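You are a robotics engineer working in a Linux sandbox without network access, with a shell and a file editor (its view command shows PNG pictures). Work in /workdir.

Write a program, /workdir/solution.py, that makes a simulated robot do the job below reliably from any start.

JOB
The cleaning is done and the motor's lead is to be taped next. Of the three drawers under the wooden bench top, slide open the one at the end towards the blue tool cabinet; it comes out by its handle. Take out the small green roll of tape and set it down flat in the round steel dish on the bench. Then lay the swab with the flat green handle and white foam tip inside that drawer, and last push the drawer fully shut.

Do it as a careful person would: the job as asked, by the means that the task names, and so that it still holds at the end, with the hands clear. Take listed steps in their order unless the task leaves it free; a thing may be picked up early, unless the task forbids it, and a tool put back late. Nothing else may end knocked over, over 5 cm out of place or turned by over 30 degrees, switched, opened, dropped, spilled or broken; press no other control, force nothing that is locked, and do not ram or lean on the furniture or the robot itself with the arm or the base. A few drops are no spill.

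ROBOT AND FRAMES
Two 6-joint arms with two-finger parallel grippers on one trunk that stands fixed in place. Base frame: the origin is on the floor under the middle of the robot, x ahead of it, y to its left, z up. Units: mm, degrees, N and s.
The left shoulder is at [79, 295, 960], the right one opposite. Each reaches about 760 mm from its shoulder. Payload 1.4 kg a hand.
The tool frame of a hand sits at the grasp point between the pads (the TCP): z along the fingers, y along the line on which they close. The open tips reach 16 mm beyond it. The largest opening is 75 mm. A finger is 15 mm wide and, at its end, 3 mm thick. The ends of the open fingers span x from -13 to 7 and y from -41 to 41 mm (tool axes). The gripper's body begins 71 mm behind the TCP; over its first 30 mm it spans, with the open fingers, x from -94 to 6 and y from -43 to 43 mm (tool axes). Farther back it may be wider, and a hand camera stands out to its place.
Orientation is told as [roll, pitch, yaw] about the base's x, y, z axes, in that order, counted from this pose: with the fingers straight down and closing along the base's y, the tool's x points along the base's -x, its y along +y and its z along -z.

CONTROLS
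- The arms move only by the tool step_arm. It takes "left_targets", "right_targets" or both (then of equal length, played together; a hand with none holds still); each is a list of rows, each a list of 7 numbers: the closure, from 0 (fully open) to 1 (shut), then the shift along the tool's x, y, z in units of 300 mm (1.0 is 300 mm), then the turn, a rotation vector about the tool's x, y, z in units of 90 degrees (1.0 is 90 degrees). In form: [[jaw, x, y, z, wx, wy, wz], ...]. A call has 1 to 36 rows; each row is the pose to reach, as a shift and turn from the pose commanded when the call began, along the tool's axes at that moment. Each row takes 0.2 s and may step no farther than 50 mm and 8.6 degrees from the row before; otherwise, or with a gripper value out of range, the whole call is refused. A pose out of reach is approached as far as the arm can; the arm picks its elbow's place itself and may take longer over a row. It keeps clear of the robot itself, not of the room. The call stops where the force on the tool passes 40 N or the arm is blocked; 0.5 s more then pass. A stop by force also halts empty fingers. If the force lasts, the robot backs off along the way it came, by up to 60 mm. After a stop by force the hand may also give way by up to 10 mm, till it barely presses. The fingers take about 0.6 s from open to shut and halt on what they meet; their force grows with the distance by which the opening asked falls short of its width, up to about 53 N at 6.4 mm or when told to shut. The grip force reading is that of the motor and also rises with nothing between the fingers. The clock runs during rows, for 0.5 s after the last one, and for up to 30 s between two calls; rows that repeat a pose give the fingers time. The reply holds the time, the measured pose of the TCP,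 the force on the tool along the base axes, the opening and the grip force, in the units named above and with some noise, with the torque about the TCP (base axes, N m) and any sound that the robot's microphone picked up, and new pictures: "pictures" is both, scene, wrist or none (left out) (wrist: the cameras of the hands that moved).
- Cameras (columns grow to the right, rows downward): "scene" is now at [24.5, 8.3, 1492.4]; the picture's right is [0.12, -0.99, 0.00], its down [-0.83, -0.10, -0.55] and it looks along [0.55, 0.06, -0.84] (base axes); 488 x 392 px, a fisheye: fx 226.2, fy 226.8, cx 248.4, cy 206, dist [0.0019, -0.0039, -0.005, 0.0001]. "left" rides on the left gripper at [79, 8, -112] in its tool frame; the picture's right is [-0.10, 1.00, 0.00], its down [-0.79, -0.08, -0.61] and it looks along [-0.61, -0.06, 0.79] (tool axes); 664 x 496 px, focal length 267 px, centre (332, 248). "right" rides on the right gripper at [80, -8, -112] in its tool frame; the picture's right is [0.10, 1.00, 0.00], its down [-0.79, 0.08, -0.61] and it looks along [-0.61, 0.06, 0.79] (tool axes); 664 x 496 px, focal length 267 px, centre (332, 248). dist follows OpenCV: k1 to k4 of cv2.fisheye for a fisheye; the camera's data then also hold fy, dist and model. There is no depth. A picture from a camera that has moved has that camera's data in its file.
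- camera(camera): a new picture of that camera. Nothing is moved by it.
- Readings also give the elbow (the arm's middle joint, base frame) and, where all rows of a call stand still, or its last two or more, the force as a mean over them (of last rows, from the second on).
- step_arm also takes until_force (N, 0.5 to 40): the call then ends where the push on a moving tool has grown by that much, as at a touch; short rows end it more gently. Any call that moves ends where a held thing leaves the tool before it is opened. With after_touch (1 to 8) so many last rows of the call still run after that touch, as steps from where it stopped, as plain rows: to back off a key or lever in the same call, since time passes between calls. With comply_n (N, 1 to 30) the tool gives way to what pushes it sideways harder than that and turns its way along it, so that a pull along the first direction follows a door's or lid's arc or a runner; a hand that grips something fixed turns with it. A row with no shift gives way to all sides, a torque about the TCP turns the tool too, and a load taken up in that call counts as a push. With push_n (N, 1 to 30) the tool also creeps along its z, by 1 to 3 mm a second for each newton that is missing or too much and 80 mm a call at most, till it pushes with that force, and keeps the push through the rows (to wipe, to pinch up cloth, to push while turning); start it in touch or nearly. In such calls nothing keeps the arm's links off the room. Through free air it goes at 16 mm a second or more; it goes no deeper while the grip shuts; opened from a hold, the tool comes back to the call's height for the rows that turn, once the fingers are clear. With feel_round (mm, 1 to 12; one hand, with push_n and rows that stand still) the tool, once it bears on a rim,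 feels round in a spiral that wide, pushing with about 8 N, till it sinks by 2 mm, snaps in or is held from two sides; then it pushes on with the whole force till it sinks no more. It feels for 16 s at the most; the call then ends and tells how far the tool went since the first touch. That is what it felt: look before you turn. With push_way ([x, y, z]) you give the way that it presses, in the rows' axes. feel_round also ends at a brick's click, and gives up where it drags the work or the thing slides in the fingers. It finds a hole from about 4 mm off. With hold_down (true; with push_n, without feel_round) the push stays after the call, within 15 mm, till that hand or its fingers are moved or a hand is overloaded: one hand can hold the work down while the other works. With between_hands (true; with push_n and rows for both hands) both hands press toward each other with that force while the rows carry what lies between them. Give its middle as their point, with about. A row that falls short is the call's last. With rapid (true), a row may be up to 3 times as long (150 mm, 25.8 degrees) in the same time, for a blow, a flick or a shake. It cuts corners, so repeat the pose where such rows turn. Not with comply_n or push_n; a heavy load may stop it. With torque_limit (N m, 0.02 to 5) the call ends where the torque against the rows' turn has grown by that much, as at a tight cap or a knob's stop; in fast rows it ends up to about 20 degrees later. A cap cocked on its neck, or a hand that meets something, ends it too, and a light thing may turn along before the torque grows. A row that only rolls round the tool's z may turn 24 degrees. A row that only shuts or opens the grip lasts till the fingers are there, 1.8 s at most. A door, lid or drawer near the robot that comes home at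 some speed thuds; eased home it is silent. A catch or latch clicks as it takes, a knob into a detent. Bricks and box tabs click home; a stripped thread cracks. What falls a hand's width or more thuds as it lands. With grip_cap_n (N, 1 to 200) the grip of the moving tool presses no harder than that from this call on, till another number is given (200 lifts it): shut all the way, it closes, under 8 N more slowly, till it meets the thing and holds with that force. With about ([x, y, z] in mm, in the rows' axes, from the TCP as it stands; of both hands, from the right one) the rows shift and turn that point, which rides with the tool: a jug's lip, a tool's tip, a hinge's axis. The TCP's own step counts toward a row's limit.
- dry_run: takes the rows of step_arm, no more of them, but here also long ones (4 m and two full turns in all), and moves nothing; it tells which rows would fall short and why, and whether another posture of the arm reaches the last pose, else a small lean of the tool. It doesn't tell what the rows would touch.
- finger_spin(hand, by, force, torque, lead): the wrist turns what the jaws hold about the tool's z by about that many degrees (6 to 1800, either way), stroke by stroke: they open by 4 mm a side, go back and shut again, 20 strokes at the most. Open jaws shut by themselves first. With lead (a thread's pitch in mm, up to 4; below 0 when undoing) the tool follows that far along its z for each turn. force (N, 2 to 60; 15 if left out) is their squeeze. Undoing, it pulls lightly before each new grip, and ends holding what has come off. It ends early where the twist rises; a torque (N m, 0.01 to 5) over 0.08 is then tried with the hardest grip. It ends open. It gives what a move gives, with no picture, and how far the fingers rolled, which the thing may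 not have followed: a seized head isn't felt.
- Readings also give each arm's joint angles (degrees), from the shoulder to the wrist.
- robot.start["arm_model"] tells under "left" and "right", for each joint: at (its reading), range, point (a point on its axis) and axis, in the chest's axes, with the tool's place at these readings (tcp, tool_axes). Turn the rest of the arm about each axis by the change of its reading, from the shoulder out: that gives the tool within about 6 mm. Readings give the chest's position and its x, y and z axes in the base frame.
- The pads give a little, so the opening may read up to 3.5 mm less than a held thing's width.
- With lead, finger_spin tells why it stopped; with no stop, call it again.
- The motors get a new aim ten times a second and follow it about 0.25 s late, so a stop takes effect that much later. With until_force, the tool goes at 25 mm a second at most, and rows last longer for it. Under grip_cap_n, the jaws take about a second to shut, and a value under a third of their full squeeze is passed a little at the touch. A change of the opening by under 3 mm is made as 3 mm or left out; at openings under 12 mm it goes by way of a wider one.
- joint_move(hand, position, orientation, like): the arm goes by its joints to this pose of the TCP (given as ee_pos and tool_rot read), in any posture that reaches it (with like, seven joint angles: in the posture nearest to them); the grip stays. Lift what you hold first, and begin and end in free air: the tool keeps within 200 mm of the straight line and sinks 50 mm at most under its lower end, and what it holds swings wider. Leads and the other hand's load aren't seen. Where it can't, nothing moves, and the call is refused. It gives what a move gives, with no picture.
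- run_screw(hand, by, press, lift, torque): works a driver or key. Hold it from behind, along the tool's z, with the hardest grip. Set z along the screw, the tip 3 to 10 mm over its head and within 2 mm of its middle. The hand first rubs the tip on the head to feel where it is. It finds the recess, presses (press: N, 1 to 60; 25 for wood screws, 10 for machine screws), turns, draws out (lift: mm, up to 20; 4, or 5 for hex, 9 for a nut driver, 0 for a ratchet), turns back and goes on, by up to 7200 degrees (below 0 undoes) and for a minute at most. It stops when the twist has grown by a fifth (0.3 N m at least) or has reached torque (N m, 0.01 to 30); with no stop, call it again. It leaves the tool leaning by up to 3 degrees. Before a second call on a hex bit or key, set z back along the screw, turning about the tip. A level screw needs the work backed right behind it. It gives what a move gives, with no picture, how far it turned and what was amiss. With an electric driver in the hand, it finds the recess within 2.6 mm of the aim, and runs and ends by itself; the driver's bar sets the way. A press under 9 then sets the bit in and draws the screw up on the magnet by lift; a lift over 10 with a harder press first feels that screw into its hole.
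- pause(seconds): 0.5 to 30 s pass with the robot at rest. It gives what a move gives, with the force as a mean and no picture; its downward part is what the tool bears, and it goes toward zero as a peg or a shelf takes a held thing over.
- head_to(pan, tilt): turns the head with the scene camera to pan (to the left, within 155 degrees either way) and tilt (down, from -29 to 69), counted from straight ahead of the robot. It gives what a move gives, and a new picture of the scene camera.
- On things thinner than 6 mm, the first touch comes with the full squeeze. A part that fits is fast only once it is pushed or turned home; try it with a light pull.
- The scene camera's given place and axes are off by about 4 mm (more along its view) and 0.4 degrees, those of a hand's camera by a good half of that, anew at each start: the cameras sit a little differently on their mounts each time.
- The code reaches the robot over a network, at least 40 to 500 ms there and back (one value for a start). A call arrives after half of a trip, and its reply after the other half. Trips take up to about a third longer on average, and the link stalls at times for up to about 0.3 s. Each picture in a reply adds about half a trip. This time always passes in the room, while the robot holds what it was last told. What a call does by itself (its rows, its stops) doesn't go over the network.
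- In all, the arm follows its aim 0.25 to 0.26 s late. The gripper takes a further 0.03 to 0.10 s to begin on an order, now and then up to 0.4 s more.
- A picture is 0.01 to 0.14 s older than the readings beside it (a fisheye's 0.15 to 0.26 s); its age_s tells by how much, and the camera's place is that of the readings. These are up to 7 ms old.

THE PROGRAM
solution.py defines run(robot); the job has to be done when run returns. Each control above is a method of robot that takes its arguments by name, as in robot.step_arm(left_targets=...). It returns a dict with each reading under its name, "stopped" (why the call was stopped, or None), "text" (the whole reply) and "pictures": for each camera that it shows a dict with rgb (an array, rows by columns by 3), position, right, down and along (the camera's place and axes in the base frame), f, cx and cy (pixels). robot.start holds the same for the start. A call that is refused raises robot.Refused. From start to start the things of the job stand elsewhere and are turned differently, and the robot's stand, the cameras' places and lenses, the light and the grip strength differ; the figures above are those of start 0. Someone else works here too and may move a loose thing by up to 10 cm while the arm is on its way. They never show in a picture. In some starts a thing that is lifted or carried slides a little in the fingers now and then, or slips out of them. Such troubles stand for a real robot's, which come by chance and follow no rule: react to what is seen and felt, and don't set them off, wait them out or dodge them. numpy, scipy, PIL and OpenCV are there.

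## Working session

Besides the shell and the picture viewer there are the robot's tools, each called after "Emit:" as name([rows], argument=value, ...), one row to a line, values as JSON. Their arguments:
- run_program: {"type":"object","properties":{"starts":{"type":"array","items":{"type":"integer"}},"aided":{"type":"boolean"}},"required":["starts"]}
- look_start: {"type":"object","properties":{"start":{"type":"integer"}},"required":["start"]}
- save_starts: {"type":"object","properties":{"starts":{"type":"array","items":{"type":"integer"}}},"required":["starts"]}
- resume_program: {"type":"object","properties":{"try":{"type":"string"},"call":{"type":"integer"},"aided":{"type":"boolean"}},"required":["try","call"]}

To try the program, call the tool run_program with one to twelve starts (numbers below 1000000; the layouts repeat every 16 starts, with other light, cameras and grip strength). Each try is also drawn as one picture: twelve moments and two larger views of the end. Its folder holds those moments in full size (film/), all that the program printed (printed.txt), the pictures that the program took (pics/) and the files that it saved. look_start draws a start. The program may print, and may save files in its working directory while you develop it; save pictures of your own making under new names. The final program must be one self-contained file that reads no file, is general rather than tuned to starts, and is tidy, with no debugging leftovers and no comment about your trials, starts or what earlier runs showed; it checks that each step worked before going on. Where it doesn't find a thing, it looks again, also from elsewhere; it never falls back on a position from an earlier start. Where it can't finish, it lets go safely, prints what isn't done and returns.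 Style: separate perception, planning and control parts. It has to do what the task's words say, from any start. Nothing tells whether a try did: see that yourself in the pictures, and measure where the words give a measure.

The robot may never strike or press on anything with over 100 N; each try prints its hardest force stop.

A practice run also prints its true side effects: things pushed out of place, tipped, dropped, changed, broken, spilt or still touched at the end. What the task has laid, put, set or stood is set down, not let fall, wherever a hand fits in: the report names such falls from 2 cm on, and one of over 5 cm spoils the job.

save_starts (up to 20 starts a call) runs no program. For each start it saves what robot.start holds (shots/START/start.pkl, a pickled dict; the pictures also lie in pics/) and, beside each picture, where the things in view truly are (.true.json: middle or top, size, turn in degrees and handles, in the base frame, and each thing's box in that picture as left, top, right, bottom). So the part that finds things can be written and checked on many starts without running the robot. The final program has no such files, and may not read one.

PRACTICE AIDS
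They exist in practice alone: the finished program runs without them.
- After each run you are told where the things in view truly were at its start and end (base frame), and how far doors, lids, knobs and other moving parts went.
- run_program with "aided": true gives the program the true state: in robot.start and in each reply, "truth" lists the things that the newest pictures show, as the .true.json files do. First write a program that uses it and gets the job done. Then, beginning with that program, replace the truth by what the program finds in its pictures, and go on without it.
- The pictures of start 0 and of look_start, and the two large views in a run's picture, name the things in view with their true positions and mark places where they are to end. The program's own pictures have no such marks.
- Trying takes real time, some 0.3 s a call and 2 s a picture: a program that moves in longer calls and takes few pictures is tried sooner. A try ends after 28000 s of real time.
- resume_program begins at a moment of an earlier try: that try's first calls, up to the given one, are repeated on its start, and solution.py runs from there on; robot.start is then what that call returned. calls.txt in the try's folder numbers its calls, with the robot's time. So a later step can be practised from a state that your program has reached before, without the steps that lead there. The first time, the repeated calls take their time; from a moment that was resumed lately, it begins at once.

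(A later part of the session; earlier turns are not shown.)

```bash
cd /workdir; sed -n 1,360p src/30_plan.py
```

```text
# ======================================================================================
# Planning: clearances and paths
# ======================================================================================

TUCKED_RADIUS = 440.0


def tucked(azimuth):
    """A posture with the hand high and near its shoulder."""
    return np.array([azimuth, 8.0, 92.0, 76.0, 0.0, 0.0])


def parked(side, azimuth=130.0):
    return tucked(azimuth if side == "left" else -azimuth)


def combinations(*choices):
    """All combinations of some choices, as one array for each of these."""
    return np.array(list(product(*choices)), float).T


def box_distance(points, low, high):
    low, high = np.asarray(low, float), np.asarray(high, float)
    excess = np.abs(points - (low + high) / 2) - (high - low) / 2
    return np.linalg.norm(np.maximum(excess, 0), axis=-1) + np.minimum(excess.max(-1), 0)


def column_distance(sideways, above):
    """Distance to an upright body, from the distances to its side and to its top."""
    return (np.hypot(np.maximum(sideways, 0), np.maximum(above, 0))
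            + np.minimum(np.maximum(sideways, above), 0))


def radial_distance(points, centre):
    return np.hypot(points[..., 0] - centre[0], points[..., 1] - centre[1])


@dataclass(frozen=True)
class World:
    """What an arm has to keep clear of."""
    postures: dict
    bench: Bench = None
    opened: float = 0.0
    clutter: tuple = ()
    dish: np.ndarray = None
    mishaps: tuple = ()     # tool poses at which something went wrong

    def with_drawer_at(self, opened):
        shift = (self.opened - opened) * self.bench.inward
        return replace(self, opened=opened, clutter=(
            self.clutter[0], *(replace(patch, shift=shift) for patch in self.clutter[1:])))

    def mishap_costs(self, positions, axes):
        costs = np.zeros(positions.shape[:-1])
        for pose in self.mishaps:
            alike = np.einsum("...ij,ij->...", axes, pose.axes) > 1 + 2 * np.cos(np.radians(20.0))
            costs += 20.0 * (alike & (np.linalg.norm(positions - pose.position, axis=-1) < 40.0))
        return costs

    def furniture_distance(self, points, working=False):
        """Distance to the bench and its drawers. What works may touch the handle and the surfaces."""
        sink = 39.0 if working else 0.0
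        local = self.bench.to_bench(points)
        left, right = self.bench.span
        front = DRAWER_FRONT - self.opened
        back = BENCH_EDGE + BENCH_DEPTH
        boxes = [([left, BENCH_EDGE, BENCH_UNDERSIDE], [right, back, BENCH_TOP - sink]),
                 ([left + 20, DRAWER_FRONT, 0], [right - 20, back, BENCH_UNDERSIDE]),
                 ([left, BENCH_CLEAR_DEPTH, 0], [right, back, 1300])]
        bars = [(-self.bench.end * DRAWER_PITCH * k, 0.0) for k in (1, 2)]
        bars += [] if working else [(0.0, -self.opened)]
        boxes += [([u - HANDLE_HALF - 6, v - 6, HANDLE_Z - 6],
                   [u + HANDLE_HALF + 6, v + DRAWER_FRONT, HANDLE_Z + 6]) for u, v in bars]
        if self.opened > 0:
            outer, inner, low = DRAWER_HALF, DRAWER_INNER_HALF, DRAWER_BOTTOM
            boxes += [([-outer, front, low], [outer, front + DRAWER_PANEL, DRAWER_RIM]),
                      ([-outer, front, low], [-inner, DRAWER_FRONT, DRAWER_RIM]),
                      ([inner, front, low], [outer, DRAWER_FRONT, DRAWER_RIM]),
                      ([-outer, front, low], [outer, DRAWER_FRONT, DRAWER_FLOOR - sink])]
        return np.min([box_distance(local, *box) for box in boxes], 0)

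    def things_distance(self, points):
        distance = np.full(points.shape[:-1], np.inf)
        for patch in self.clutter:
            distance = np.minimum(distance, patch.distance(points))
        if self.dish is not None:
            rise = np.clip((points[..., 2] - BENCH_TOP) / DISH_HEIGHT, 0, 1)
            wall = DISH_FLOOR_RADIUS + rise * (DISH_RADIUS - DISH_FLOOR_RADIUS)
            distance = np.minimum(distance, column_distance(
                np.abs(radial_distance(points, self.dish) - wall) - 1,
                points[..., 2] - BENCH_TOP - DISH_HEIGHT))
        return distance

    def robot_distance(self, side, points):
        """Distance to the trunk and to the other arm."""
        other = SIDES[side == "left"]
        distances = [box_distance(points, *PLATE),
                     radial_distance(points, MAST_AT) - MAST_RADIUS,
                     column_distance(radial_distance(points, (0, 0)) - STAND_RADIUS,
                                     points[..., 2] - PLATE[0][2])]
        distances += [column_distance(radial_distance(points, base) - 50.0,
                                      np.abs(points[..., 2] - 930.0) - 70.0)
                      for base in SHOULDER.values()]
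        centres, radii = body_balls(other, self.postures[other])
        large = radii > 4.0
        centres, radii = centres[large], np.maximum(radii[large], 20.0)
        squares = ((points**2).sum(-1)[..., None] - 2 * points @ centres.T + (centres**2).sum(-1))
        distances.append((np.sqrt(np.maximum(squares, 0)) - radii - 10.0).min(-1))
        return np.min(distances, 0)

    def unseen_distance(self, side, points):
        """Distance to the rest of the room: away from the bench, an arm stays drawn in."""
        left, right = self.bench.span
        in_work_place = -box_distance(self.bench.to_bench(points), [left - 200, -650, 0],
                                      [right + 200, BENCH_DEPTH, 2500])
        return np.maximum(in_work_place, TUCKED_RADIUS - radial_distance(points, SHOULDER[side]))

    def clearances(self, side, postures, opening=FULL_OPENING, load=None, working=False):
        """Least distances of the arm, of the fingers and of a held thing to anything else."""
        joints, positions, axes = arm_frames(side, postures)
        links, link_radii = arm_balls(joints)
        hand, hand_radii = place_balls(hand_balls(side), positions, axes)
        body = np.concatenate([links[:, 3:], hand], 1)
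        body_radii = np.concatenate([link_radii[3:], hand_radii])
        far, far_radii = body[:, 10:], body_radii[10:]
        to_upper_arm = (np.linalg.norm(far[:, :, None] - links[:, None, :6], axis=-1)
                        - far_radii[:, None] - link_radii[:6]).min((1, 2))

        def least(points, radii, may_touch):
            distance = np.minimum(self.robot_distance(side, points), self.things_distance(points))
            if self.bench is not None:
                distance = np.min([distance, self.furniture_distance(points, may_touch),
                                   self.unseen_distance(side, points)], 0)
            return (distance - radii).min(1)

        arm = np.minimum(least(body, body_radii, False), to_upper_arm)
        fingers = least(*place_balls(finger_balls(opening), positions, axes), working)
        held = np.full(len(arm), np.inf)
        if load is not None:
            held = least(*place_balls(load, positions, axes), working)
        return arm, fingers, held


@dataclass(frozen=True)
class Router:
    """Finds clear ways for one arm."""
    world: World
    side: str
    opening: float = FULL_OPENING
    load: np.ndarray = None
    margin: float = 32.0

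    def clearance(self, postures):
        return np.min(self.world.clearances(self.side, postures, self.opening, self.load), 0)

    @staticmethod
    def between(start, end):
        count = int(np.abs(end - start).max() / 2.0) + 2
        return np.linspace(start, end, count)

    def is_clear(self, path, ends):
        """Whether a path keeps the margin; next to its ends it may be as tight as they are."""
        needed = np.full(len(path), self.margin)
        for posture, room in ends:
            away = np.abs(path - posture).max(1)
            needed = np.minimum(needed, room - 3.0 + 0.5 * away)
        return bool(np.all(self.clearance(path) >= needed))

    def straight(self, poses):
        """Postures along straight lines through poses, or None where one is out of reach."""
        parts = []
        for start, end in zip(poses, poses[1:]):
            distance, angle = start.gap(end)
            count = int(max(distance / 10.0, angle / 2.0)) + 2
            postures, room = solve_postures(self.side, *start.towards(end, np.linspace(0, 1, count)))
            tightest = room[1:-1].min(initial=np.inf)
            if tightest < min(6.0, *room[[0, -1]]) - 0.5 or np.abs(np.diff(postures, axis=0)).max() > 20:
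                return None
            parts.append(postures)
        return np.vstack(parts)

    def direct(self, start, goal, ends):
        """A clear path that is straight for the tool or for the joints, perhaps higher up, or None."""
        first, last = pose_at(self.side, start), pose_at(self.side, goal)
        level = max(first.position[2], last.position[2])
        for lift in (None, 0.0, 50.0, 120.0):
            raised = [] if lift is None else [
                pose.shifted(UP * (level + lift - pose.position[2])) for pose in (first, last)]
            if all(room_at(self.side, pose) > 6.0 for pose in raised):
                path = self.straight([first, *raised, last])
                if path is not None and self.is_clear(path, ends):
                    return path
            stops = [bounded(posture_for(self.side, pose), 32.0) for pose in raised]
            corners = bounded([start, *stops, goal])
            path = np.vstack([self.between(a, b) for a, b in zip(corners, corners[1:])])
            if self.is_clear(path, ends):
                return path
        return None

    def route(self, start, goal):
        """A clear path of postures: direct, by way of a tucked posture, or on a detour."""
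        ends = [(posture, self.clearance(posture)[0]) for posture in (start, goal)]
        for stops in ([], [tucked(goal[0])], [tucked(start[0])]):
            corners = [start, *stops, goal]
            legs = [self.direct(a, b, ends) for a, b in zip(corners, corners[1:])]
            if all(leg is not None for leg in legs):
                return np.vstack(legs)
        return self.detour(start, goal, ends)

    def detour(self, start, goal, ends):
        """Grows a tree from each end until they meet, then cuts the corners."""
        random = np.random.default_rng(0)
        low = np.maximum(np.minimum(start, goal) - 50, POSTURE_MIN + 4)
        high = np.minimum(np.maximum(start, goal) + 50, POSTURE_MAX - 4)
        low[2] = max(low[2], 25.0)
        trees = [[[start]], [[goal]]]

        def nearest(tree, posture):
            return min(tree, key=lambda branch: np.linalg.norm(branch[-1] - posture))

        def joins(a, b):
            return self.is_clear(self.between(a, b), ends)

        for count in range(900):
            grown, other = trees[count % 2], trees[1 - count % 2]
            aim = random.uniform(low, high)
            branch = nearest(grown, aim)
            step = branch[-1] + unit(aim - branch[-1]) * random.uniform(8.0, 45.0)
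            step = bounded(np.clip(step, low, high))
            if not joins(branch[-1], step):
                continue
            grown.append(branch + [step])
            opposite = nearest(other, step)
            if joins(step, opposite[-1]):
                corners = branch + [step] + opposite[::-1]
                return self.shortened(corners[::-1] if count % 2 else corners, joins, random)
        return None

    def shortened(self, corners, joins, random):
        path = np.vstack([self.between(a, b) for a, b in zip(corners, corners[1:])])
        for _ in range(60):
            i, j = np.sort(random.integers(0, len(path), 2))
            if j - i > 2 and joins(path[i], path[j]):
                path = np.vstack([path[:i], self.between(path[i], path[j]), path[j + 1:]])
        return path


# ======================================================================================
# Planning: the drawer
# ======================================================================================

HANDLE_OPENING, HANDLE_DEPTH, HANDLE_BACK_OFF, HANDLE_LOOK = 44.0, 4.0, 40.0, 70.0
TRAVELS, FULL_TRAVEL = (310.0, 290.0, 270.0, 250.0, 230.0), 328.0


def look_distance(opened):
    """How far from the handle a hand looks at it; an open drawer leaves less room."""
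    return np.interp(opened, (0.0, 200.0), (HANDLE_LOOK, HANDLE_BACK_OFF))


@dataclass(frozen=True)
class Stroke:
    """A grip on the handle, told for the shut drawer, and how far out it is to leave the drawer."""
    side: str
    shut: Pose
    goal: float

    def pose(self, bench, opened):
        return self.shut.shifted(-opened * bench.inward)


def stroke_scores(world, side, positions, axes, goal):
    """The least room and clearance of grips on the handle, as they come, slide and leave."""
    stops = [(opened, 0.0) for opened in np.linspace(world.opened, goal, 5)]
    stops += [(opened, look_distance(opened)) for opened in (world.opened, goal)]
    score = np.full(len(axes), np.inf)
    for opened, back in stops:
        moved = positions - opened * world.bench.inward - back * axes[:, :, 2]
        postures, room = solve_postures(side, moved, axes)
        live = (room > 5.0) & (score > 0)
        score[~live] = -1.0
        if live.any():
            arm, fingers, _ = replace(world, opened=opened).clearances(
                side, postures[live], HANDLE_OPENING, working=True)
            score[live] = np.min([score[live], room[live], arm - 14.0, 5.0 * fingers], 0)
    return score


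def clears_stand(bench, opened):
    front = np.linspace(-1, 1, 9)[:, None] * [DRAWER_HALF, 0, 0] + [0, DRAWER_FRONT - opened, 0]
    return radial_distance(bench.to_base(front), (0, 0)).min() > STAND_RADIUS + 40


def plan_stroke(world, goals):
    """A grip on the handle that goes with the drawer to one of the goals, the farther the better."""
    bench = world.bench
    tilt, roll, swing = combinations(range(35, 80, 5), (-90, 90), range(-50, 51, 10))
    axes = tool_axes(bench.heading, tilt) @ turn("z", roll) @ turn("y", swing)
    positions = bench.handle(0.0) + HANDLE_DEPTH * axes[:, :, 2]
    along_bar = axes @ CAMERA_AXIS @ bench.axes[:, 0]
    flaws = (0.1 * np.abs(swing) + 0.3 * np.abs(tilt - 60) + 20.0 * along_bar**2
             + world.mishap_costs(positions, axes))
    best = (-np.inf, None)
    for side, goal in product(SIDES, (goal for goal in goals if clears_stand(bench, goal))):
        score = stroke_scores(world, side, positions, axes, goal)
        beyond = positions + (18.0 - min(world.opened, goal)) * bench.inward - 12.0 * UP
        spare = solve_postures(side, beyond, axes)[1]
        merit = (np.minimum(score, 20.0) + (1.5 if goal else 3.0) * np.minimum(spare, 5.0)
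                 + 0.25 * abs(goal - world.opened) - flaws)
        merit = np.where(score > 0, merit, -np.inf)
        index = merit.argmax()
        if merit[index] > best[0]:
            best = merit[index], Stroke(side, Pose(positions[index], axes[index]), goal)
    if best[1] is None:
        raise Setback("no arm can slide the drawer")
    return best[1]


# ======================================================================================
# Planning: taking things and setting them down
# ======================================================================================
# The tool comes straight down on a place, with its fingers closing on a level line. A
# thing keeps its angle to the tool, so it is set down at about the tilt it was taken at.

TILTS = np.arange(-30.0, 66.0, 5.0)
HEADINGS = np.arange(0.0, 360.0, 15.0)
STRAIGHT_RISE, HOVERS = 35.0, (70.0, 90.0, 110.0, 130.0)
REACH_BANDS = (0.0, 400.0, 480.0, 540.0, 590.0, 630.0, 680.0)
LOWEST_VIEW = 72.0     # of a hand's camera over a thing; from lower down, glare hides its colour
RELEASE_GAP = 7.0      # by which the fingers part to let go
REST_COST, OTHER_GRIP_COST, AWKWARD_COST = 12.0, 25.0, 60.0


def tightness(room, ample):
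    """A cost that sets in below an ample room and grows ever faster towards none."""
    return 18.0 * np.maximum(1 - room / ample, 0)**2


def share_in_sight(world, marks, positions, axes, least, most):
    """How much of the marks a hand's camera sees, past the drawer's walls and between two angles."""
    camera = (positions + axes @ CAMERA_AT)[:, None]
    sight_lines = marks - camera
    local = sight_lines @ axes
    angle = np.degrees(np.arctan2(-local[..., 0], local[..., 2]))
    at_rim = np.clip((DRAWER_RIM - camera[..., 2]) / np.minimum(sight_lines[..., 2], -1.0), 0, 1)
    u, v, z = np.moveaxis(world.bench.to_bench(camera + at_rim[..., None] * sight_lines), -1, 0)
    past_walls = ((np.abs(u) < DRAWER_INNER_HALF - 4.0) & (v < BENCH_EDGE)
                  & (v > DRAWER_FRONT + DRAWER_PANEL + 4.0 - world.opened))
    return ((angle > least) & (angle < most) & (past_walls | (z > BENCH_TOP))).mean(1)


@dataclass(frozen=True)
class Station:
    """Where an arm takes a thing or sets it down, and the shifts to its first and last look before."""
    thing: Thing
    side: str
    tool: Pose
    tilt: float
    place: np.ndarray
```

```bash
cd /workdir; sed -n 360,700p src/30_plan.py
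```

```text
    place: np.ndarray
    hover: np.ndarray
    peek: np.ndarray
    is_goal: bool
    cost: float         # of all that is still to come for the thing


class Stations:
    """The cost of working at each of some places and headings, by arm, place and tilt."""

    def __init__(self, world, thing, places, headings, costs=0.0, margin=None, landmark=None, banks=0.0):
        """With a margin, which is wanted round the thing, they are its goal; else it is taken there."""
        self.world, self.thing, self.margin = world, thing, margin
        self.is_goal = margin is not None
        self.marks = landmark if self.is_goal else thing.marks
        self.opening = thing.width + RELEASE_GAP if self.is_goal else thing.opening
        self.places = np.broadcast_to(places, (len(headings), 3))
        self.headings = headings
        self.axes = tool_axes(headings[:, None], TILTS, np.reshape(banks, (-1, 1)))
        self.positions = self.places[:, None] - self.axes @ thing.gripped_at
        surface = self.places[:, 2:] - thing.rest
        self.positions[..., 2] += np.maximum(surface + 1.0 - self.lowest(finger_balls(self.opening)), 0)
        shortfall = np.maximum(surface + 2.0 - self.lowest(hand_balls("left")), 0)
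        self.positions[..., 2] += shortfall
        self.cost, self.hover = map(np.array, zip(*(self.rate(side) for side in SIDES)))
        self.cost += np.reshape(costs, (-1, 1)) + 0.06 * shortfall**2
        self.cost += world.mishap_costs(self.positions, self.axes)
        self.cost[:, (TILTS < thing.least_tilt) | (shortfall > (30.0 if self.is_goal else 2.0))] = np.inf

    def lowest(self, balls):
        return (self.axes[..., 2, :] @ balls[:, :3].T - balls[:, 3]).min(-1) + self.positions[..., 2]

    def rise(self, indices, height):
        """Shifts from tool poses to above them; on the bench top the hand also draws back."""
        on_top = self.places[indices // len(TILTS), 2:] > BENCH_TOP
        ahead = self.axes.reshape(-1, 3, 3)[indices, :, 2] * [1, 1, 0]
        return height * UP - 0.7 * max(height - STRAIGHT_RISE, 0) * on_top * ahead

    def rate(self, side):
        """For one arm, the cost of each tool pose and the least height above it that is clear."""
        positions, axes = self.positions.reshape(-1, 3), self.axes.reshape(-1, 3, 3)
        postures, room = solve_postures(side, positions, axes)
        cost = (tightness(room, 24.0) + 0.06 * np.abs(np.tile(TILTS, len(self.places)))
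                + 0.015 * np.abs(postures[:, 4:]).sum(1))
        hover = np.zeros(len(cost))
        live = np.flatnonzero(room > 3.0)
        for height in (0.0, STRAIGHT_RISE, *HOVERS):
            if not len(live):
                break
            rise = self.rise(live, height)
            postures, room = solve_postures(side, positions[live] + rise, axes[live])
            working = height <= STRAIGHT_RISE
            arm, fingers, _ = self.world.clearances(side, postures, self.opening, working=working)
            held = self.held_clearance(live, rise, working)
            clear = (room > 1.0) & (arm > 1.0) & (fingers > -3.0) & (held > -3.0)
            if working:
                cost[live] += (tightness(arm, 26.0)
                               + tightness(fingers + 3.0, 26.0 if self.marks is None else 13.0)
                               + 0.5 * np.maximum((self.margin or 0.0) - held, 0))
            if height == STRAIGHT_RISE and not self.is_goal:
                cost[live] += 25.0 * np.maximum(0.9 - self.share_seen(live, rise), 0)
            ready = clear & (not working) & (np.min([arm, fingers, held], 0) > 22.0)
            ready[ready] = self.share_seen(live[ready], rise[ready]) >= (0.5 if self.is_goal else 0.8)
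            hover[live[ready]] = height
            live = live[clear & ~ready]
        shape = self.positions.shape[:2]
        return np.where(hover > 0, cost + 0.02 * hover, np.inf).reshape(shape), hover.reshape(shape)

    def spread(self, points, indices):
        """Points of the thing at the places of these tool poses."""
        place = indices // len(TILTS)
        return self.places[place, None] + points @ np.swapaxes(turn("z", self.headings[place]), 1, 2)

    def held_clearance(self, indices, rise, working):
        if not self.is_goal:
            return np.full(len(indices), np.inf)
        points = self.spread(self.thing.balls[:, :3], indices) + rise[:, None]
        distance = np.minimum(self.world.furniture_distance(points, working),
                              self.world.things_distance(points))
        return (distance - self.thing.balls[:, 3]).min(1)

    def share_seen(self, indices, rise):
        """How much of the marks the hand's camera sees; at the goal, the load hides the farther part."""
        if self.marks is None or not len(indices):
            return np.ones(len(indices))
        return share_in_sight(self.world, self.spread(self.marks, indices),
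                              self.positions.reshape(-1, 3)[indices] + rise,
                              self.axes.reshape(-1, 3, 3)[indices], -2.0, 21.0 if self.is_goal else 50.0)

    def cheapest(self, surcharge):
        """The station that costs least, with a surcharge by arm, place and tilt."""
        total = self.cost + surcharge
        side, place, tilt = np.unravel_index(total.argmin(), total.shape)
        index = np.array([place * len(TILTS) + tilt])
        hover = self.rise(index, self.hover[side, place, tilt])[0]
        tool = Pose(self.positions[place, tilt], self.axes[place, tilt])
        camera = tool.place(CAMERA_AT)[2] - self.places[place, 2]
        peeks = np.outer(np.arange(max(self.thing.headroom, LOWEST_VIEW - camera), hover[2], 8.0), UP)
        peek = next((rise for rise in peeks if self.share_seen(index, rise)[0] > 0.85), hover)
        return Station(self.thing, SIDES[side], tool, TILTS[tilt], self.places[place], hover, peek,
                       self.is_goal, total.min())


def taking_stations(world, thing, pose):
    """A long thing may be gripped off its middle, or askew: the pads turn it straight."""
    if thing.is_round:
        return Stations(world, thing, pose.position, HEADINGS)
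    angles = range(-thing.most_askew, thing.most_askew + 1, 12)
    along, askew, about = combinations(range(-45, 46, 15), angles, (0, 180))
    costs = 0.02 * askew**2 + 0.4 * np.abs(along) + 30.0 * (along > 20)
    return Stations(world, thing, pose.position + np.outer(along, pose.axes[:, 0]),
                    heading_of(pose.axes[:, 0]) + askew + about, costs)


def dish_stations(world, thing):
    """In the middle of the dish if it can be, else nearer to the robot."""
    nearer, headings = combinations((0, 5, 10), HEADINGS)
    shoulder = min(SHOULDER.values(), key=lambda base: radial_distance(base, world.dish))
    places = (world.dish + np.outer(nearer, direction(heading_of(shoulder - world.dish)))
              + (DISH_FLOOR + thing.rest) * UP)
    rim = circle(DISH_RADIUS, DISH_HEIGHT - DISH_FLOOR - thing.rest, 16)
    return Stations(world, thing, places, headings, 0.3 * nearer, margin=5.0, landmark=rim)


def drawer_floor(world, thing, step):
    """A grid of places for a thing on the part of the drawer's floor that is pulled out."""
    front = DRAWER_FRONT + DRAWER_PANEL - world.opened
    grid = product(np.arange(-160.0, 161.0, step), np.arange(front + 48, -30.0, step))
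    return world.bench.to_base(np.reshape([(u, v, DRAWER_FLOOR + thing.rest) for u, v in grid], (-1, 3)))


def free_space(world, thing, places, headings):
    points = places[:, None] + thing.balls[:, :3] @ np.swapaxes(turn("z", headings), 1, 2)
    distance = np.minimum(world.furniture_distance(points, True), world.things_distance(points))
    return (distance - thing.balls[:, 3]).min(1)


def drawer_stations(world, thing):
    """On the freest parts of the drawer's floor, at each of some distances from each shoulder."""
    grid = drawer_floor(world, thing, 15.0)
    places = np.repeat(grid, len(HEADINGS) // 2, 0)
    headings = np.tile(HEADINGS[HEADINGS < 180], len(grid)) + world.bench.heading
    free = np.minimum(free_space(world, thing, places, headings), 36.0)
    merit = free + np.random.default_rng(0).uniform(0, 10, len(free))
    best = set()
    for base, (near, far) in product(SHOULDER.values(), zip(REACH_BANDS, REACH_BANDS[1:])):
        reach = radial_distance(places, base)
        band = np.flatnonzero((free > 3.0) & (reach >= near) & (reach < far))
        best.update(band[np.argsort(-merit[band])[:16]])
    if not best:
        raise Setback(f"the drawer has no room for the {thing.name}")
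    best, about, banks = combinations(best, (0, 180), (0, -30, 30)).astype(int)
    return Stations(world, thing, places[best], headings[best] + about, 0.25 * np.abs(banks),
                    margin=36.0, banks=banks)


def resting_places(world, thing):
    """Free places near each arm and near both: on the bench top, for the tape also in the drawer."""
    left, right = world.bench.span
    grid = product(np.arange(left + 75, right - 74, 45.0), np.arange(BENCH_EDGE + 46, 340.0, 45.0))
    on_top = world.bench.to_base([(u, v, BENCH_TOP + thing.rest) for u, v in grid])
    surfaces = [(on_top[world.clutter[0].is_in_sight(on_top, 70.0)], 7, 25.0)]
    surfaces += [(drawer_floor(world, thing, 12.0), 2, 9.0)] if thing.is_round else []
    chosen = []
    for places, count, margin in surfaces:
        free = np.min([free_space(world, thing, places, np.full(len(places), heading))
                       for heading in (0.0, 45.0, 90.0, 135.0)], 0)
        places = places[free > margin]
        reaches = [radial_distance(places, base) for base in SHOULDER.values()]
        for miss in (*(np.abs(reach - 450.0) for reach in reaches), np.maximum(*reaches)):
            chosen += list(places[np.argsort(miss)[:count]])
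    return np.unique(np.reshape(chosen, (-1, 3)), axis=0)


class Itinerary:
    """How a thing gets to its goal: with one grip if that does well, else by way of rests,
    where another grip or the other arm takes over."""

    def __init__(self, world, thing):
        world = replace(world, postures={side: parked(side) for side in SIDES})
        self.world, self.thing = world, thing
        self.goal = (dish_stations if thing.is_round else drawer_stations)(world, thing)
        self.ends = [(self.goal, np.zeros((len(self.goal.places), 1)))]

    def slant_costs(self, taken_at):
        """By the tool's tilt at taking and at setting down."""
        slant = np.abs(np.subtract.outer(taken_at, TILTS)) / self.thing.most_slant
        return np.where(slant <= 1.0, 14.0 * slant**2, np.inf)

    def costs_in_hand(self):
        """The cost still to come, by the arm that holds the thing and the tilt it was taken at."""
        setting = np.min([(stations.cost + onward).min(1) for stations, onward in self.ends], 0)
        return (self.slant_costs(TILTS) + setting[:, None, :]).min(2)

    def add_rests(self):
        """Lets a leg also end at a rest, at the cost of taking the thing on from there."""
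        places, count = resting_places(self.world, self.thing), len(HEADINGS)
        if len(self.ends) > 1 or not len(places):
            return
        headings = np.tile(HEADINGS, len(places))
        rests = Stations(self.world, self.thing, np.repeat(places, count, 0), headings)
        alike = count if self.thing.is_round else 2
        for _ in range(2):
            taking = (rests.cost + self.costs_in_hand()[:, None]).min((0, 2))
            taking = taking.reshape(len(places), alike, -1)
            onward = np.broadcast_to(taking.min(1, keepdims=True), taking.shape)
            self.ends[1:] = [(rests, REST_COST + onward.reshape(-1, 1))]

    def settle(self, choose):
        """The chosen station or None; rests are weighed only where going straight is costly."""
        station = choose()
        if station.cost > REST_COST + 22.0:
            self.add_rests()
            station = choose()
        return station if np.isfinite(station.cost) else None

    def taking(self, pose, limit=np.inf):
        """The station at which to take the thing; None if there is none, or surely none under a cost."""
        takes = taking_stations(self.world, self.thing, pose)
        if takes.cost.min() + self.goal.cost.min() >= limit:
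            return None
        return self.settle(lambda: takes.cheapest(self.costs_in_hand()[:, None]))

    def setting(self, side, taken_at):
        """The station at which to set the thing down, or None."""
        other_arm = np.where(np.array(SIDES) == side, 0, np.inf)
        surcharge = other_arm[:, None, None] + self.slant_costs(taken_at)
        return self.settle(lambda: min(
            (stations.cheapest(surcharge + onward) for stations, onward in self.ends),
            key=lambda station: station.cost))


def plan_taking(world, thing, pose):
    """The station at which to take a thing, or None. Another grip has to be clearly better."""
    best = Itinerary(world, thing).taking(pose)
    for other in OTHER_GRIPS[thing]:
        limit = best.cost - OTHER_GRIP_COST if best else np.inf
        station = limit > 0 and Itinerary(world, other).taking(pose, limit)
        if station and station.cost < limit:
            best = replace(station, cost=station.cost + OTHER_GRIP_COST)
    return best


def plan_access(world, thing, pose, station):
    """A stroke after which a thing in the drawer is clearly easier to take than now, or None."""
    least, stroke = station.cost - 5.0 if station else np.inf, None
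    if pose.position[2] > DRAWER_RIM or least < AWKWARD_COST:
        return None
    for goal in (FULL_TRAVEL, max(world.opened - 35.0, min(TRAVELS))):
        if abs(goal - world.opened) <= 10.0:
            continue
        moved = pose.shifted((world.opened - goal) * world.bench.inward)
        other = plan_taking(world.with_drawer_at(goal), thing, moved)
        if other and other.cost < least:
            with suppress(Setback):
                stroke, least = plan_stroke(world, [goal]), other.cost
    return stroke


def within_reach(side, tool, rise=0.0):
    """The pose, tilted further if the arm would be stretched there or at a rise above it."""
    more = np.arange(0.0, 20.0, 0.5)
    across = direction(heading_of(tool.position - SHOULDER[side]) - 90.0)
    axes = rotation_matrix(np.outer(more, across)) @ tool.axes
    room = np.minimum(*(solve_postures(side, tool.position + shift, axes)[1] for shift in (0.0, rise)))
    return Pose(tool.position, axes[(tightness(room, 10.0) + 1.2 * more).argmin()])


def first_look(world, station, pose):
    """A posture at or near a station's hover in which the thing lies well inside the hand's picture."""
    thing = station.thing
    back, up, nod = combinations((0, 20, 40, 60), (0, 25, 50), (0, 10, 20))
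    heading = heading_of(station.tool.axes[:, 1]) - 90.0
    hover = station.tool.position + station.hover
    positions = hover - np.outer(back, direction(heading)) + np.outer(up, UP)
    axes = tool_axes(heading, station.tilt - nod)
    postures, room = solve_postures(station.side, positions, axes)
    clear = (room > 6.0) & (np.min(world.clearances(station.side, postures, thing.opening), 0) > 22.0)
    seen = share_in_sight(world, pose.place(thing.marks), positions, axes, 6.0, 45.0)
    cost = 0.03 * (back + up) + 0.08 * nod - 10.0 * seen
    return postures[np.where(clear | (back + up + nod == 0), cost, np.inf).argmin()]


def hovering(station, aim):
    return within_reach(station.side, aim.shifted(station.hover))


def taking_pose(station, planned, sighting):
    """The station's tool pose, carried over from the thing's planned pose to where it is sighted."""
    spin = sighting.pose.axes @ planned.axes.T
    tool = Pose(sighting.pose.position + spin @ (station.tool.position - planned.position),
                sighting.skew @ spin @ station.tool.axes)
    return within_reach(station.side, tool, station.peek)


def straightened(pose, station):
    """The pose of a thing once the pads have turned it straight about the station's place."""
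    spin = turn("z", wrap(heading_of(station.tool.axes[:, 1]) - heading_of(pose.axes[:, 1]), 180.0))
    return pose.turned(spin, station.place)


def setting_pose(station, hold, shift, skew):
    """The tool pose at which a held thing just meets the surface at the station's place, as shifted."""
    thing, axes = station.thing, station.tool.axes
    lowest = (hold.place(thing.balls[:, :3]) @ axes[2] - thing.balls[:, 3]).min()
    position = station.place - axes @ hold.position
    position[2] = max(station.place[2] - thing.rest - lowest, station.tool.position[2])
    return within_reach(station.side, Pose(position + shift, skew @ axes))


def above_dish(station, aim):
    """The pose over the aim in which the tape clears the rim and the camera still looks down on it."""
    camera = station.tool.place(CAMERA_AT)[2] - BENCH_TOP
    rise = max(DISH_HEIGHT + 12.0, DISH_HEIGHT + 30.0 - camera)
    return within_reach(station.side, aim.shifted(rise * UP))


def plan_lookout(world, place):
    """An arm and a posture in which its camera looks at a place from well above it."""
    heading, tilt, back, height = combinations(HEADINGS, (20, 35, 50), (0, 70, 140), (900, 980))
    axes = tool_axes(heading, tilt)
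    positions = place * [1, 1, 0] - back[:, None] * direction(heading) + np.outer(height, UP)
    sight_lines = np.einsum("ni,nij->nj", place - positions, axes) - CAMERA_AT
    off_centre = np.abs(np.degrees(np.arctan2(-sight_lines[:, 0], sight_lines[:, 2])) - 15.0)
    best = (np.inf, None)
    for side in SIDES:
        postures, room = solve_postures(side, positions, axes)
        clear = (room > 15.0) & (np.min(world.clearances(side, postures), 0) > 35.0)
        cost = np.where(clear, off_centre + 0.05 * back + 0.05 * np.abs(postures[:, 5]), np.inf)
        if cost.min() < best[0]:
            best = cost.min(), (side, postures[cost.argmin()])
    return best[1]
```

```bash
cd /workdir; cat src/50_control.py; cd dev; python3 final.py /workdir/solution.py; python3 lint.py /workdir/solution.py; cp /workdir/solution.py /tmp/final_037.py
```

```text
# ======================================================================================
# Control
# ======================================================================================
# The joints are soft and stick: each comes to rest short of its command, by an amount
# that depends on which way it was turning. Commands therefore lead the aim.

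LEAD_FORWARD = np.array([0.3, 0.55, 0.45, 0.4, 0.25, 0.3])
LEAD_BACKWARD = np.array([0.3, 0.9, 1.0, 0.4, 0.25, 0.3])
LEAD_AGAINST_SAG = np.array([0.0, -0.9, -1.0, 0.0, 0.0, 0.0])
GRIP_FORCE = 30.0
MOST_ROWS = 36


class Arm:
    """One arm: turns poses into rows and keeps track of what it was told and where it is."""

    def __init__(self, robot, side):
        self.robot, self.side = robot, side
        self.reply = robot.start
        self.command = self.pose
        self.command_is_known = False
        self.opening_asked = FULL_OPENING
        self.way_out = []       # poses through which it leaves the tight place it is in

    def reading(self, name):
        return self.reply[f"{self.side}_{name}"]

    @property
    def pose(self):
        angles = Rotation.from_euler("xyz", self.reading("tool_rot"), degrees=True)
        return Pose(np.array(self.reading("ee_pos")), angles.as_matrix() @ FINGERS_DOWN)

    @property
    def posture(self):
        return posture_for(self.side, self.pose)

    @property
    def opening(self):
        return self.reading("opening")

    @property
    def is_loaded(self):
        return self.opening_asked == 0 and self.opening > 4.0

    def grips(self, width, widest=None):
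        return self.is_loaded and width - 6.0 < self.opening < (widest or width) + 4.0

    @property
    def is_borne(self):
        return self.reading("wrist_force")[2] > 9.0

    def rows(self, poses):
        closure = float(np.clip(1 - self.opening_asked / FULL_OPENING, 0, 1))
        back = self.command.axes.T
        return [[closure, *map(float, back @ (pose.position - self.command.position) / 300.0),
                 *map(float, rotation_vector(back @ pose.axes) / 90.0)] for pose in poses]

    def send(self, poses, **options):
        """One call through these poses; tells whether it was stopped on the way."""
        self.reply = self.robot.step_arm(**{f"{self.side}_targets": self.rows(poses)},
                                         pictures="none", **options)
        if "out of reach" in self.reply["text"]:
            self.command_is_known = False
            if self.pose.gap(poses[-1])[0] > 25.0:
                self.command = self.pose
                raise Setback(f"the {self.side} arm does not reach")
        if "left the tool" in (self.reply["stopped"] or ""):
            self.opening_asked = max(self.opening, 20.0)
        if self.reply["stopped"]:
            self.command, self.command_is_known = self.pose, False
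            return True
        self.command = poses[-1]
        return False

    def follow(self, poses):
        """Goes through poses, a row each, in as few calls as may be."""
        while poses:
            count = min(MOST_ROWS, len(poses))
            while count > 1 and max(self.command.gap(pose)[1] for pose in poses[:count]) > 150:
                count -= 1
            if self.send(poses[:count]):
                nearly_there = self.pose.gap(poses[count - 1])[0] < 20.0
                if not (nearly_there and "blocked" in self.reply["stopped"]):
                    raise Setback(f"the {self.side} arm was stopped on its way")
            poses = poses[count:]

    def line_to(self, goal, step):
        """Rows on the straight way; shoulder and elbow turn slowly, or a stretched arm would swing."""
        distance, angle = self.command.gap(goal)
        bend = np.abs(posture_for(self.side, goal) - posture_for(self.side, self.command))[1:3].max()
        count = int(max(distance / step, angle / 6.0, bend / 1.5)) + 1
        return list(map(Pose, *self.command.towards(goal, np.arange(1, count + 1) / count)))

    def slide(self, goal, step=20.0):
        self.follow(self.line_to(goal, step))

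    def press(self, goal, force, step=3.0):
        """Goes slowly towards a goal, as far as it reaches; tells whether the force stopped it."""
        def is_reached(pose):
            posture = posture_for(self.side, pose)
            return np.abs(posture - bounded(posture)).max() < 1.0

        poses = list(takewhile(is_reached, self.line_to(goal, step)))[:MOST_ROWS]
        return bool(poses) and self.send(poses, until_force=force)

    def travel(self, path, step=36.0):
        """Follows a path of postures, rather above than below it, starting and ending gently."""
        self.settle_command()
        path = np.vstack([posture_for(self.side, self.command), bounded(path[1:] + LEAD_AGAINST_SAG)])
        _, positions, axes = arm_frames(self.side, path)
        shifts = np.linalg.norm(np.diff(positions, axis=0), axis=1) / step
        turns = np.linalg.norm(rotation_vector(np.swapaxes(axes[:-1], 1, 2) @ axes[1:]), axis=1)
        swings = np.abs(np.diff(path, axis=0)).max(1)
        progress = np.append(0, np.cumsum(np.max([shifts, turns / 7.5, swings / 9.0], 0) + 1e-9))
        paces = np.r_[0.4, 0.8, np.ones(max(int(progress[-1]) - 2, 0)), 0.8, 0.6, 0.4, 0.25, 0.1]
        marks = np.cumsum(paces) / paces.sum() * progress[-1]
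        rows = np.stack([np.interp(marks, progress, joint) for joint in path.T], 1)
        _, positions, axes = arm_frames(self.side, rows)
        self.follow(list(map(Pose, positions, axes)))

    def settle_command(self):
        """In free air, tells the arm a pose outright if its command is in doubt or far off."""
        distance, angle = self.pose.gap(self.command)
        if not self.command_is_known or distance > 22.0 or angle > 3.5:
            pose, self.command_is_known = self.pose, True
            with suppress(self.robot.Refused):
                self.reply = self.robot.joint_move(
                    hand=self.side, position=self.reading("ee_pos"),
                    orientation=self.reading("tool_rot"), like=self.reading("joint angles"))
                self.command = pose

    def lead(self, goal):
        """The command that brings each joint to where it is at the goal."""
        aim, now = posture_for(self.side, goal), self.posture
        commanded = posture_for(self.side, self.command)
        sense = np.sign(aim - now)
        least = np.where(sense > 0, LEAD_FORWARD, LEAD_BACKWARD)
        push = sense * np.clip(sense * (commanded - now), least, 2.5 * least)
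        return pose_at(self.side, bounded(np.where(np.abs(aim - now) > 0.08, aim + push, commanded)))

    def reach(self, goal, within=1.5, height_within=4.0, step=15.0):
        """Goes straight to a pose nearby and corrects until the arm reads it."""
        for _ in range(4):
            miss = goal.position - self.pose.position
            is_aligned = self.pose.gap(goal)[1] < 2.5
            if is_aligned and np.hypot(*miss[:2]) < within and abs(miss[2]) < height_within:
                return
            self.slide(self.lead(goal), step)

    def lower(self, goal, beyond, near=12.0, step=7.0):
        """Goes down to a goal and a little beyond, in steps once it is near, until it is held up.

        Returns how far before the goal that was, or None if it met nothing."""
        def short():
            return self.pose.position[2] - goal.position[2]

        stalls = 0
        while stalls < 2:
            before = short()
            if before < -beyond:
                return None
            advance = max(step, before - near) + 0.6 * step * stalls
            if self.send(self.line_to(self.lead(goal.shifted((before - advance) * UP)), 10.0)):
                break
            stalls = stalls + 1 + self.is_borne if before - short() < 0.25 * step else 0
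        return short()

    def ease_off(self):
        """Takes the press off what the hand bears on."""
        self.slide(self.pose)

    def picture(self):
        """A picture from the hand, once the soft joints have come to rest."""
        self.reply = self.robot.pause(seconds=1.2)
        return self.robot.camera(camera=self.side)["pictures"][self.side]

    def set_opening(self, opening):
        self.opening_asked = opening
        self.send([self.command] * 3, grip_cap_n=GRIP_FORCE)

    def back_out(self):
        while self.way_out:
            self.slide(self.lead(self.way_out.pop()), 15.0)
unused run
undefined []
blank runs 0 trailing 0
```

Emit:
run_program(starts=[260,261,262,263,264,265,266,267,268,269,270,271])

```text
start 260: the program ran to its end; ended at 381 s after 140 calls; force stops 0; side effects: none; picture: runs/037_start260/film.png
truly, at the start (base frame, mm): right bench drawer middle [750.0, 254.0, 691.0], slid to 0.0 (shut 0.0, open 330.0); steel parts dish middle [745.0, 482.0, 813.0], turned -162.0 degrees; foam swab middle [708.0, 209.0, 806.0], turned 34.0 degrees; middle bench drawer middle [452.0, 551.0, 691.0], slid to 0.0 (shut 0.0, open 330.0); star screwdriver middle [567.0, 615.0, 813.0], turned 45.0 degrees; motor lead plug middle [512.0, 759.0, 806.0], turned 135.0 degrees; sponge middle [378.0, 873.0, 816.0]
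truly, at the end (base frame, mm): right bench drawer middle [750.0, 254.0, 691.0], slid to -0.0 (shut 0.0, open 330.0); insulating tape middle [747.0, 481.0, 813.0], turned -22.0 degrees; steel parts dish middle [745.0, 481.0, 813.0], turned -162.0 degrees
truly, parts that move: right bench drawer slides from 0 (shut) to 330 (open) mm: 0 at the start, 0 to 292.5 on the way, -0 at the end; middle bench drawer slides from 0 (shut) to 330 (open) mm: 0 at the start, 0 to 0 on the way, 0 at the end; left bench drawer slides from 0 (shut) to 330 (open) mm: 0 at the start, 0 to 0 on the way, 0 at the end
Done: the tape is in the dish, and the swab is in the shut drawer.

start 261: the program ran to its end; ended at 345 s after 125 calls; force stops 0; side effects: none; picture: runs/037_start261/film.png
truly, at the start (base frame, mm): right bench drawer middle [607.0, -43.0, 691.0], slid to 0.0 (shut 0.0, open 330.0); steel parts dish middle [668.0, -143.0, 813.0], turned 52.0 degrees; foam swab middle [466.0, -181.0, 806.0], turned -129.0 degrees; felt oiler middle [533.0, -284.0, 807.0], turned -132.0 degrees
truly, at the end (base frame, mm): right bench drawer middle [607.0, -43.0, 691.0], slid to -0.0 (shut 0.0, open 330.0); insulating tape middle [674.0, -144.0, 813.0], turned 36.0 degrees; steel parts dish middle [668.0, -143.0, 813.0], turned 52.0 degrees
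truly, parts that move: right bench drawer slides from 0 (shut) to 330 (open) mm: 0 at the start, 0 to 307.1 on the way, -0 at the end; middle bench drawer slides from 0 (shut) to 330 (open) mm: 0 at the start, 0 to 0 on the way, 0 at the end; spray bottle trigger turns from 0 (shut) to 20 (open) degrees: -0 at the start, -0 to -0 on the way, -0 at the end
Done: the tape is in the dish, and the swab is in the shut drawer.

start 262: the program ran to its end; ended at 306 s after 124 calls; force stops 0; side effects: none; picture: runs/037_start262/film.png
truly, at the start (base frame, mm): right bench drawer middle [501.0, 610.0, 691.0], slid to 0.0 (shut 0.0, open 330.0); steel parts dish middle [206.0, 627.0, 813.0], turned -12.0 degrees; foam swab middle [307.0, 497.0, 806.0], turned 11.0 degrees; star screwdriver middle [116.0, 735.0, 813.0], turned 90.0 degrees; middle bench drawer middle [80.0, 610.0, 691.0], slid to 0.0 (shut 0.0, open 330.0); felt oiler middle [426.0, 728.0, 807.0], turned 3.0 degrees; carriage motor middle [110.0, 955.0, 859.0], turned 0.0 degrees
truly, at the end (base frame, mm): right bench drawer middle [501.0, 610.0, 691.0], slid to -0.0 (shut 0.0, open 330.0); insulating tape middle [209.0, 625.0, 813.0], turned -116.0 degrees; steel parts dish middle [210.0, 625.0, 813.0], turned -12.0 degrees; middle bench drawer middle [80.0, 610.0, 691.0], slid to 0.0 (shut 0.0, open 330.0); left bench drawer middle [-341.0, 610.0, 691.0], slid to 0.0 (shut 0.0, open 330.0)
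truly, parts that move: right bench drawer slides from 0 (shut) to 330 (open) mm: 0 at the start, 0 to 291 on the way, -0 at the end; middle bench drawer slides from 0 (shut) to 330 (open) mm: 0 at the start, 0 to 0 on the way, 0 at the end; left bench drawer slides from 0 (shut) to 330 (open) mm: 0 at the start, 0 to 0 on the way, 0 at the end; motor pulley turns from 0 (shut) to 360 (open) degrees: -0 at the start, -0 to -0 on the way, -0 at the end
Done: the tape is in the dish, and the swab is in the shut drawer.

start 263: the program ran to its end; ended at 564 s after 201 calls; force stops 0; side effects: none; picture: runs/037_start263/film.png
truly, at the start (base frame, mm): right bench drawer middle [821.0, 183.0, 691.0], slid to 0.0 (shut 0.0, open 330.0); steel parts dish middle [693.0, 357.0, 813.0], turned 142.0 degrees; foam swab middle [573.0, 418.0, 806.0], turned -123.0 degrees; middle bench drawer middle [523.0, 481.0, 691.0], slid to 0.0 (shut 0.0, open 330.0)
truly, at the end (base frame, mm): right bench drawer middle [821.0, 183.0, 691.0], slid to -0.0 (shut 0.0, open 330.0); insulating tape middle [696.0, 357.0, 813.0], turned 17.0 degrees; steel parts dish middle [693.0, 357.0, 813.0], turned 142.0 degrees
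truly, parts that move: right bench drawer slides from 0 (shut) to 330 (open) mm: 0 at the start, 0 to 329.8 on the way, -0 at the end; middle bench drawer slides from 0 (shut) to 330 (open) mm: 0 at the start, 0 to 0 on the way, 0 at the end; motor pulley turns from 0 (shut) to 360 (open) degrees: -0 at the start, -0 to -0 on the way, -0 at the end; left bench drawer slides from 0 (shut) to 330 (open) mm: 0 at the start, 0 to 0 on the way, 0 at the end; tester power switch turns from -12 (shut) to 12 (open) degrees: -12 at the start, -12 to -12 on the way, -12 at the end; volts dial turns from 0 (shut) to 240 (open) degrees: 0 at the start, 0 to 0 on the way, 0 at the end
Done: the tape is in the dish, and the swab is in the shut drawer.

start 264: the program ran to its end; ended at 482 s after 176 calls; force stops 0; side effects: none; picture: runs/037_start264/film.png
truly, at the start (base frame, mm): right bench drawer middle [678.0, -184.0, 691.0], slid to 0.0 (shut 0.0, open 330.0); steel parts dish middle [775.0, -199.0, 813.0], turned 61.0 degrees; foam swab middle [515.0, -188.0, 806.0], turned -83.0 degrees
truly, at the end (base frame, mm): right bench drawer middle [678.0, -184.0, 691.0], slid to -0.0 (shut 0.0, open 330.0); insulating tape middle [753.0, -207.0, 813.0], turned -170.0 degrees; steel parts dish middle [767.0, -202.0, 813.0], turned 63.0 degrees
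truly, parts that move: right bench drawer slides from 0 (shut) to 330 (open) mm: 0 at the start, 0 to 263.3 on the way, -0 at the end; middle bench drawer slides from 0 (shut) to 330 (open) mm: 0 at the start, 0 to 0 on the way, 0 at the end
Done: the tape is in the dish, and the swab is in the shut drawer.

start 265: the program ran to its end; ended at 458 s after 187 calls; force stops 0; side effects: none; picture: runs/037_start265/film.png
truly, at the start (base frame, mm): right bench drawer middle [821.0, 42.0, 691.0], slid to 0.0 (shut 0.0, open 330.0); steel parts dish middle [725.0, 167.0, 813.0], turned 41.0 degrees; foam swab middle [525.0, 237.0, 806.0], turned 153.0 degrees
truly, at the end (base frame, mm): right bench drawer middle [821.0, 42.0, 691.0], slid to -0.0 (shut 0.0, open 330.0); insulating tape middle [728.0, 165.0, 813.0], turned -45.0 degrees; steel parts dish middle [726.0, 167.0, 813.0], turned 41.0 degrees; foam swab middle [857.0, -62.0, 674.0], turned 150.0 degrees
truly, parts that move: right bench drawer slides from 0 (shut) to 330 (open) mm: 0 at the start, 0 to 304.8 on the way, -0 at the end; middle bench drawer slides from 0 (shut) to 330 (open) mm: 0 at the start, 0 to 0 on the way, 0 at the end; left bench drawer slides from 0 (shut) to 330 (open) mm: 0 at the start, 0 to 0 on the way, 0 at the end
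Done: the tape is in the dish, and the swab is in the shut drawer.

start 266: the program ran to its end; ended at 336 s after 136 calls; force stops 0; side effects: none; picture: runs/037_start266/film.png
truly, at the start (base frame, mm): right bench drawer middle [750.0, 254.0, 691.0], slid to 0.0 (shut 0.0, open 330.0); steel parts dish middle [713.0, 496.0, 813.0], turned 20.0 degrees; foam swab middle [611.0, 389.0, 806.0], turned -66.0 degrees; middle bench drawer middle [452.0, 551.0, 691.0], slid to 0.0 (shut 0.0, open 330.0)
truly, at the end (base frame, mm): right bench drawer middle [750.0, 254.0, 691.0], slid to -0.0 (shut 0.0, open 330.0); insulating tape middle [715.0, 502.0, 813.0], turned 166.0 degrees; steel parts dish middle [713.0, 498.0, 813.0], turned 19.0 degrees
truly, parts that move: right bench drawer slides from 0 (shut) to 330 (open) mm: 0 at the start, 0 to 295.8 on the way, -0 at the end; middle bench drawer slides from 0 (shut) to 330 (open) mm: 0 at the start, 0 to 0 on the way, 0 at the end; left bench drawer slides from 0 (shut) to 330 (open) mm: 0 at the start, 0 to 0 on the way, 0 at the end
Done: the tape is in the dish, and the swab is in the shut drawer.

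start 267: the program ran to its end; ended at 401 s after 169 calls; force stops 0; side effects: none; picture: runs/037_start267/film.png
truly, at the start (base frame, mm): right bench drawer middle [678.0, -113.0, 691.0], slid to 0.0 (shut 0.0, open 330.0); steel parts dish middle [690.0, -147.0, 813.0], turned -177.0 degrees; foam swab middle [627.0, -16.0, 806.0], turned -133.0 degrees; felt oiler middle [624.0, -335.0, 807.0], turned -132.0 degrees
truly, at the end (base frame, mm): right bench drawer middle [678.0, -113.0, 691.0], slid to -0.0 (shut 0.0, open 330.0); insulating tape middle [683.0, -152.0, 813.0], turned 15.0 degrees; steel parts dish middle [687.0, -149.0, 813.0], turned -176.0 degrees
truly, parts that move: right bench drawer slides from 0 (shut) to 330 (open) mm: 0 at the start, 0 to 283.2 on the way, -0 at the end; middle bench drawer slides from 0 (shut) to 330 (open) mm: 0 at the start, 0 to 0 on the way, 0 at the end
Done: the tape is in the dish, and the swab is in the shut drawer.

start 268: the program ran to its end; ended at 323 s after 130 calls; force stops 0; side effects: none; picture: runs/037_start268/film.png
truly, at the start (base frame, mm): right bench drawer middle [678.0, -43.0, 691.0], slid to 0.0 (shut 0.0, open 330.0); steel parts dish middle [680.0, -141.0, 813.0], turned 133.0 degrees; foam swab middle [528.0, -110.0, 806.0], turned -138.0 degrees; felt oiler middle [611.0, -276.0, 807.0], turned -132.0 degrees
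truly, at the end (base frame, mm): right bench drawer middle [678.0, -43.0, 691.0], slid to -0.0 (shut 0.0, open 330.0); insulating tape middle [683.0, -141.0, 813.0], turned 38.0 degrees; steel parts dish middle [680.0, -141.0, 813.0], turned 133.0 degrees
truly, parts that move: right bench drawer slides from 0 (shut) to 330 (open) mm: 0 at the start, 0 to 302 on the way, -0 at the end
Done: the tape is in the dish, and the swab is in the shut drawer.

start 269: the program ran to its end; ended at 311 s after 125 calls; force stops 0; side effects: none; picture: runs/037_start269/film.png
truly, at the start (base frame, mm): right bench drawer middle [607.0, -43.0, 691.0], slid to 0.0 (shut 0.0, open 330.0); steel parts dish middle [630.0, -128.0, 813.0], turned 69.0 degrees; foam swab middle [451.0, -119.0, 806.0], turned -101.0 degrees; felt oiler middle [541.0, -276.0, 807.0], turned -132.0 degrees; new belt clip middle [675.0, -414.0, 810.0], turned -135.0 degrees
truly, at the end (base frame, mm): right bench drawer middle [607.0, -43.0, 691.0], slid to 0.0 (shut 0.0, open 330.0); insulating tape middle [629.0, -131.0, 813.0], turned 150.0 degrees; steel parts dish middle [630.0, -128.0, 813.0], turned 69.0 degrees
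truly, parts that move: right bench drawer slides from 0 (shut) to 330 (open) mm: 0 at the start, 0 to 302.9 on the way, 0 at the end; middle bench drawer slides from 0 (shut) to 330 (open) mm: 0 at the start, 0 to 0 on the way, 0 at the end
Done: the tape is in the dish, and the swab is in the shut drawer.

start 270: the program ran to its end; ended at 346 s after 128 calls; force stops 0; side effects: none; picture: runs/037_start270/film.png
truly, at the start (base frame, mm): right bench drawer middle [678.0, -114.0, 691.0], slid to 0.0 (shut 0.0, open 330.0); steel parts dish middle [714.0, -151.0, 813.0], turned -31.0 degrees; foam swab middle [540.0, -130.0, 806.0], turned 46.0 degrees; felt oiler middle [645.0, -313.0, 807.0], turned -132.0 degrees
truly, at the end (base frame, mm): right bench drawer middle [678.0, -114.0, 691.0], slid to 0.0 (shut 0.0, open 330.0); insulating tape middle [717.0, -154.0, 813.0], turned 55.0 degrees; steel parts dish middle [714.0, -151.0, 813.0], turned -31.0 degrees
truly, parts that move: right bench drawer slides from 0 (shut) to 330 (open) mm: 0 at the start, 0 to 286.1 on the way, 0 at the end
Done: the tape is in the dish, and the swab is in the shut drawer.

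start 271: the program ran to its end; ended at 417 s after 154 calls; force stops 0; side effects: none; picture: runs/037_start271/film.png
truly, at the start (base frame, mm): right bench drawer middle [607.0, -114.0, 691.0], slid to 0.0 (shut 0.0, open 330.0); steel parts dish middle [758.0, -107.0, 813.0], turned 26.0 degrees; foam swab middle [548.0, -90.0, 806.0], turned -120.0 degrees; felt oiler middle [605.0, -283.0, 807.0], turned -132.0 degrees; new belt clip middle [675.0, -485.0, 810.0], turned -135.0 degrees
truly, at the end (base frame, mm): right bench drawer middle [607.0, -114.0, 691.0], slid to -0.0 (shut 0.0, open 330.0); insulating tape middle [743.0, -112.0, 813.0], turned -33.0 degrees; steel parts dish middle [756.0, -109.0, 813.0], turned 25.0 degrees
truly, parts that move: right bench drawer slides from 0 (shut) to 330 (open) mm: 0 at the start, 0 to 303.8 on the way, -0 at the end; middle bench drawer slides from 0 (shut) to 330 (open) mm: 0 at the start, 0 to 0 on the way, 0 at the end; motor pulley turns from 0 (shut) to 360 (open) degrees: -0 at the start, -0 to -0 on the way, -0 at the end
Done: the tape is in the dish, and the swab is in the shut drawer.
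```

```bash
cd /workdir; cat dev/ends.py; python3 dev/ends.py runs/037_start*
```

```text
"""last head picture of each run (before shutting), cropped round drawer and dish, beside the end moment"""
import sys,glob,cv2,numpy as np,json
tiles=[]
for d in sys.argv[1:]:
    f=sorted(glob.glob(d+'/pics/*_scene.png'))[-1]
    a=cv2.imread(f)[70:290,140:360]
    a=cv2.resize(np.clip((a/255.)**0.7*255,0,255).astype('uint8'),(400,400),interpolation=cv2.INTER_CUBIC)
    cv2.putText(a,d.split('start')[-1],(5,22),0,0.8,(0,0,255),2)
    tiles.append(a)
while len(tiles)%4: tiles.append(np.zeros_like(tiles[0]))
cv2.imwrite('/workdir/v.png',np.vstack([np.hstack(tiles[i:i+4]) for i in range(0,len(tiles),4)]))
```

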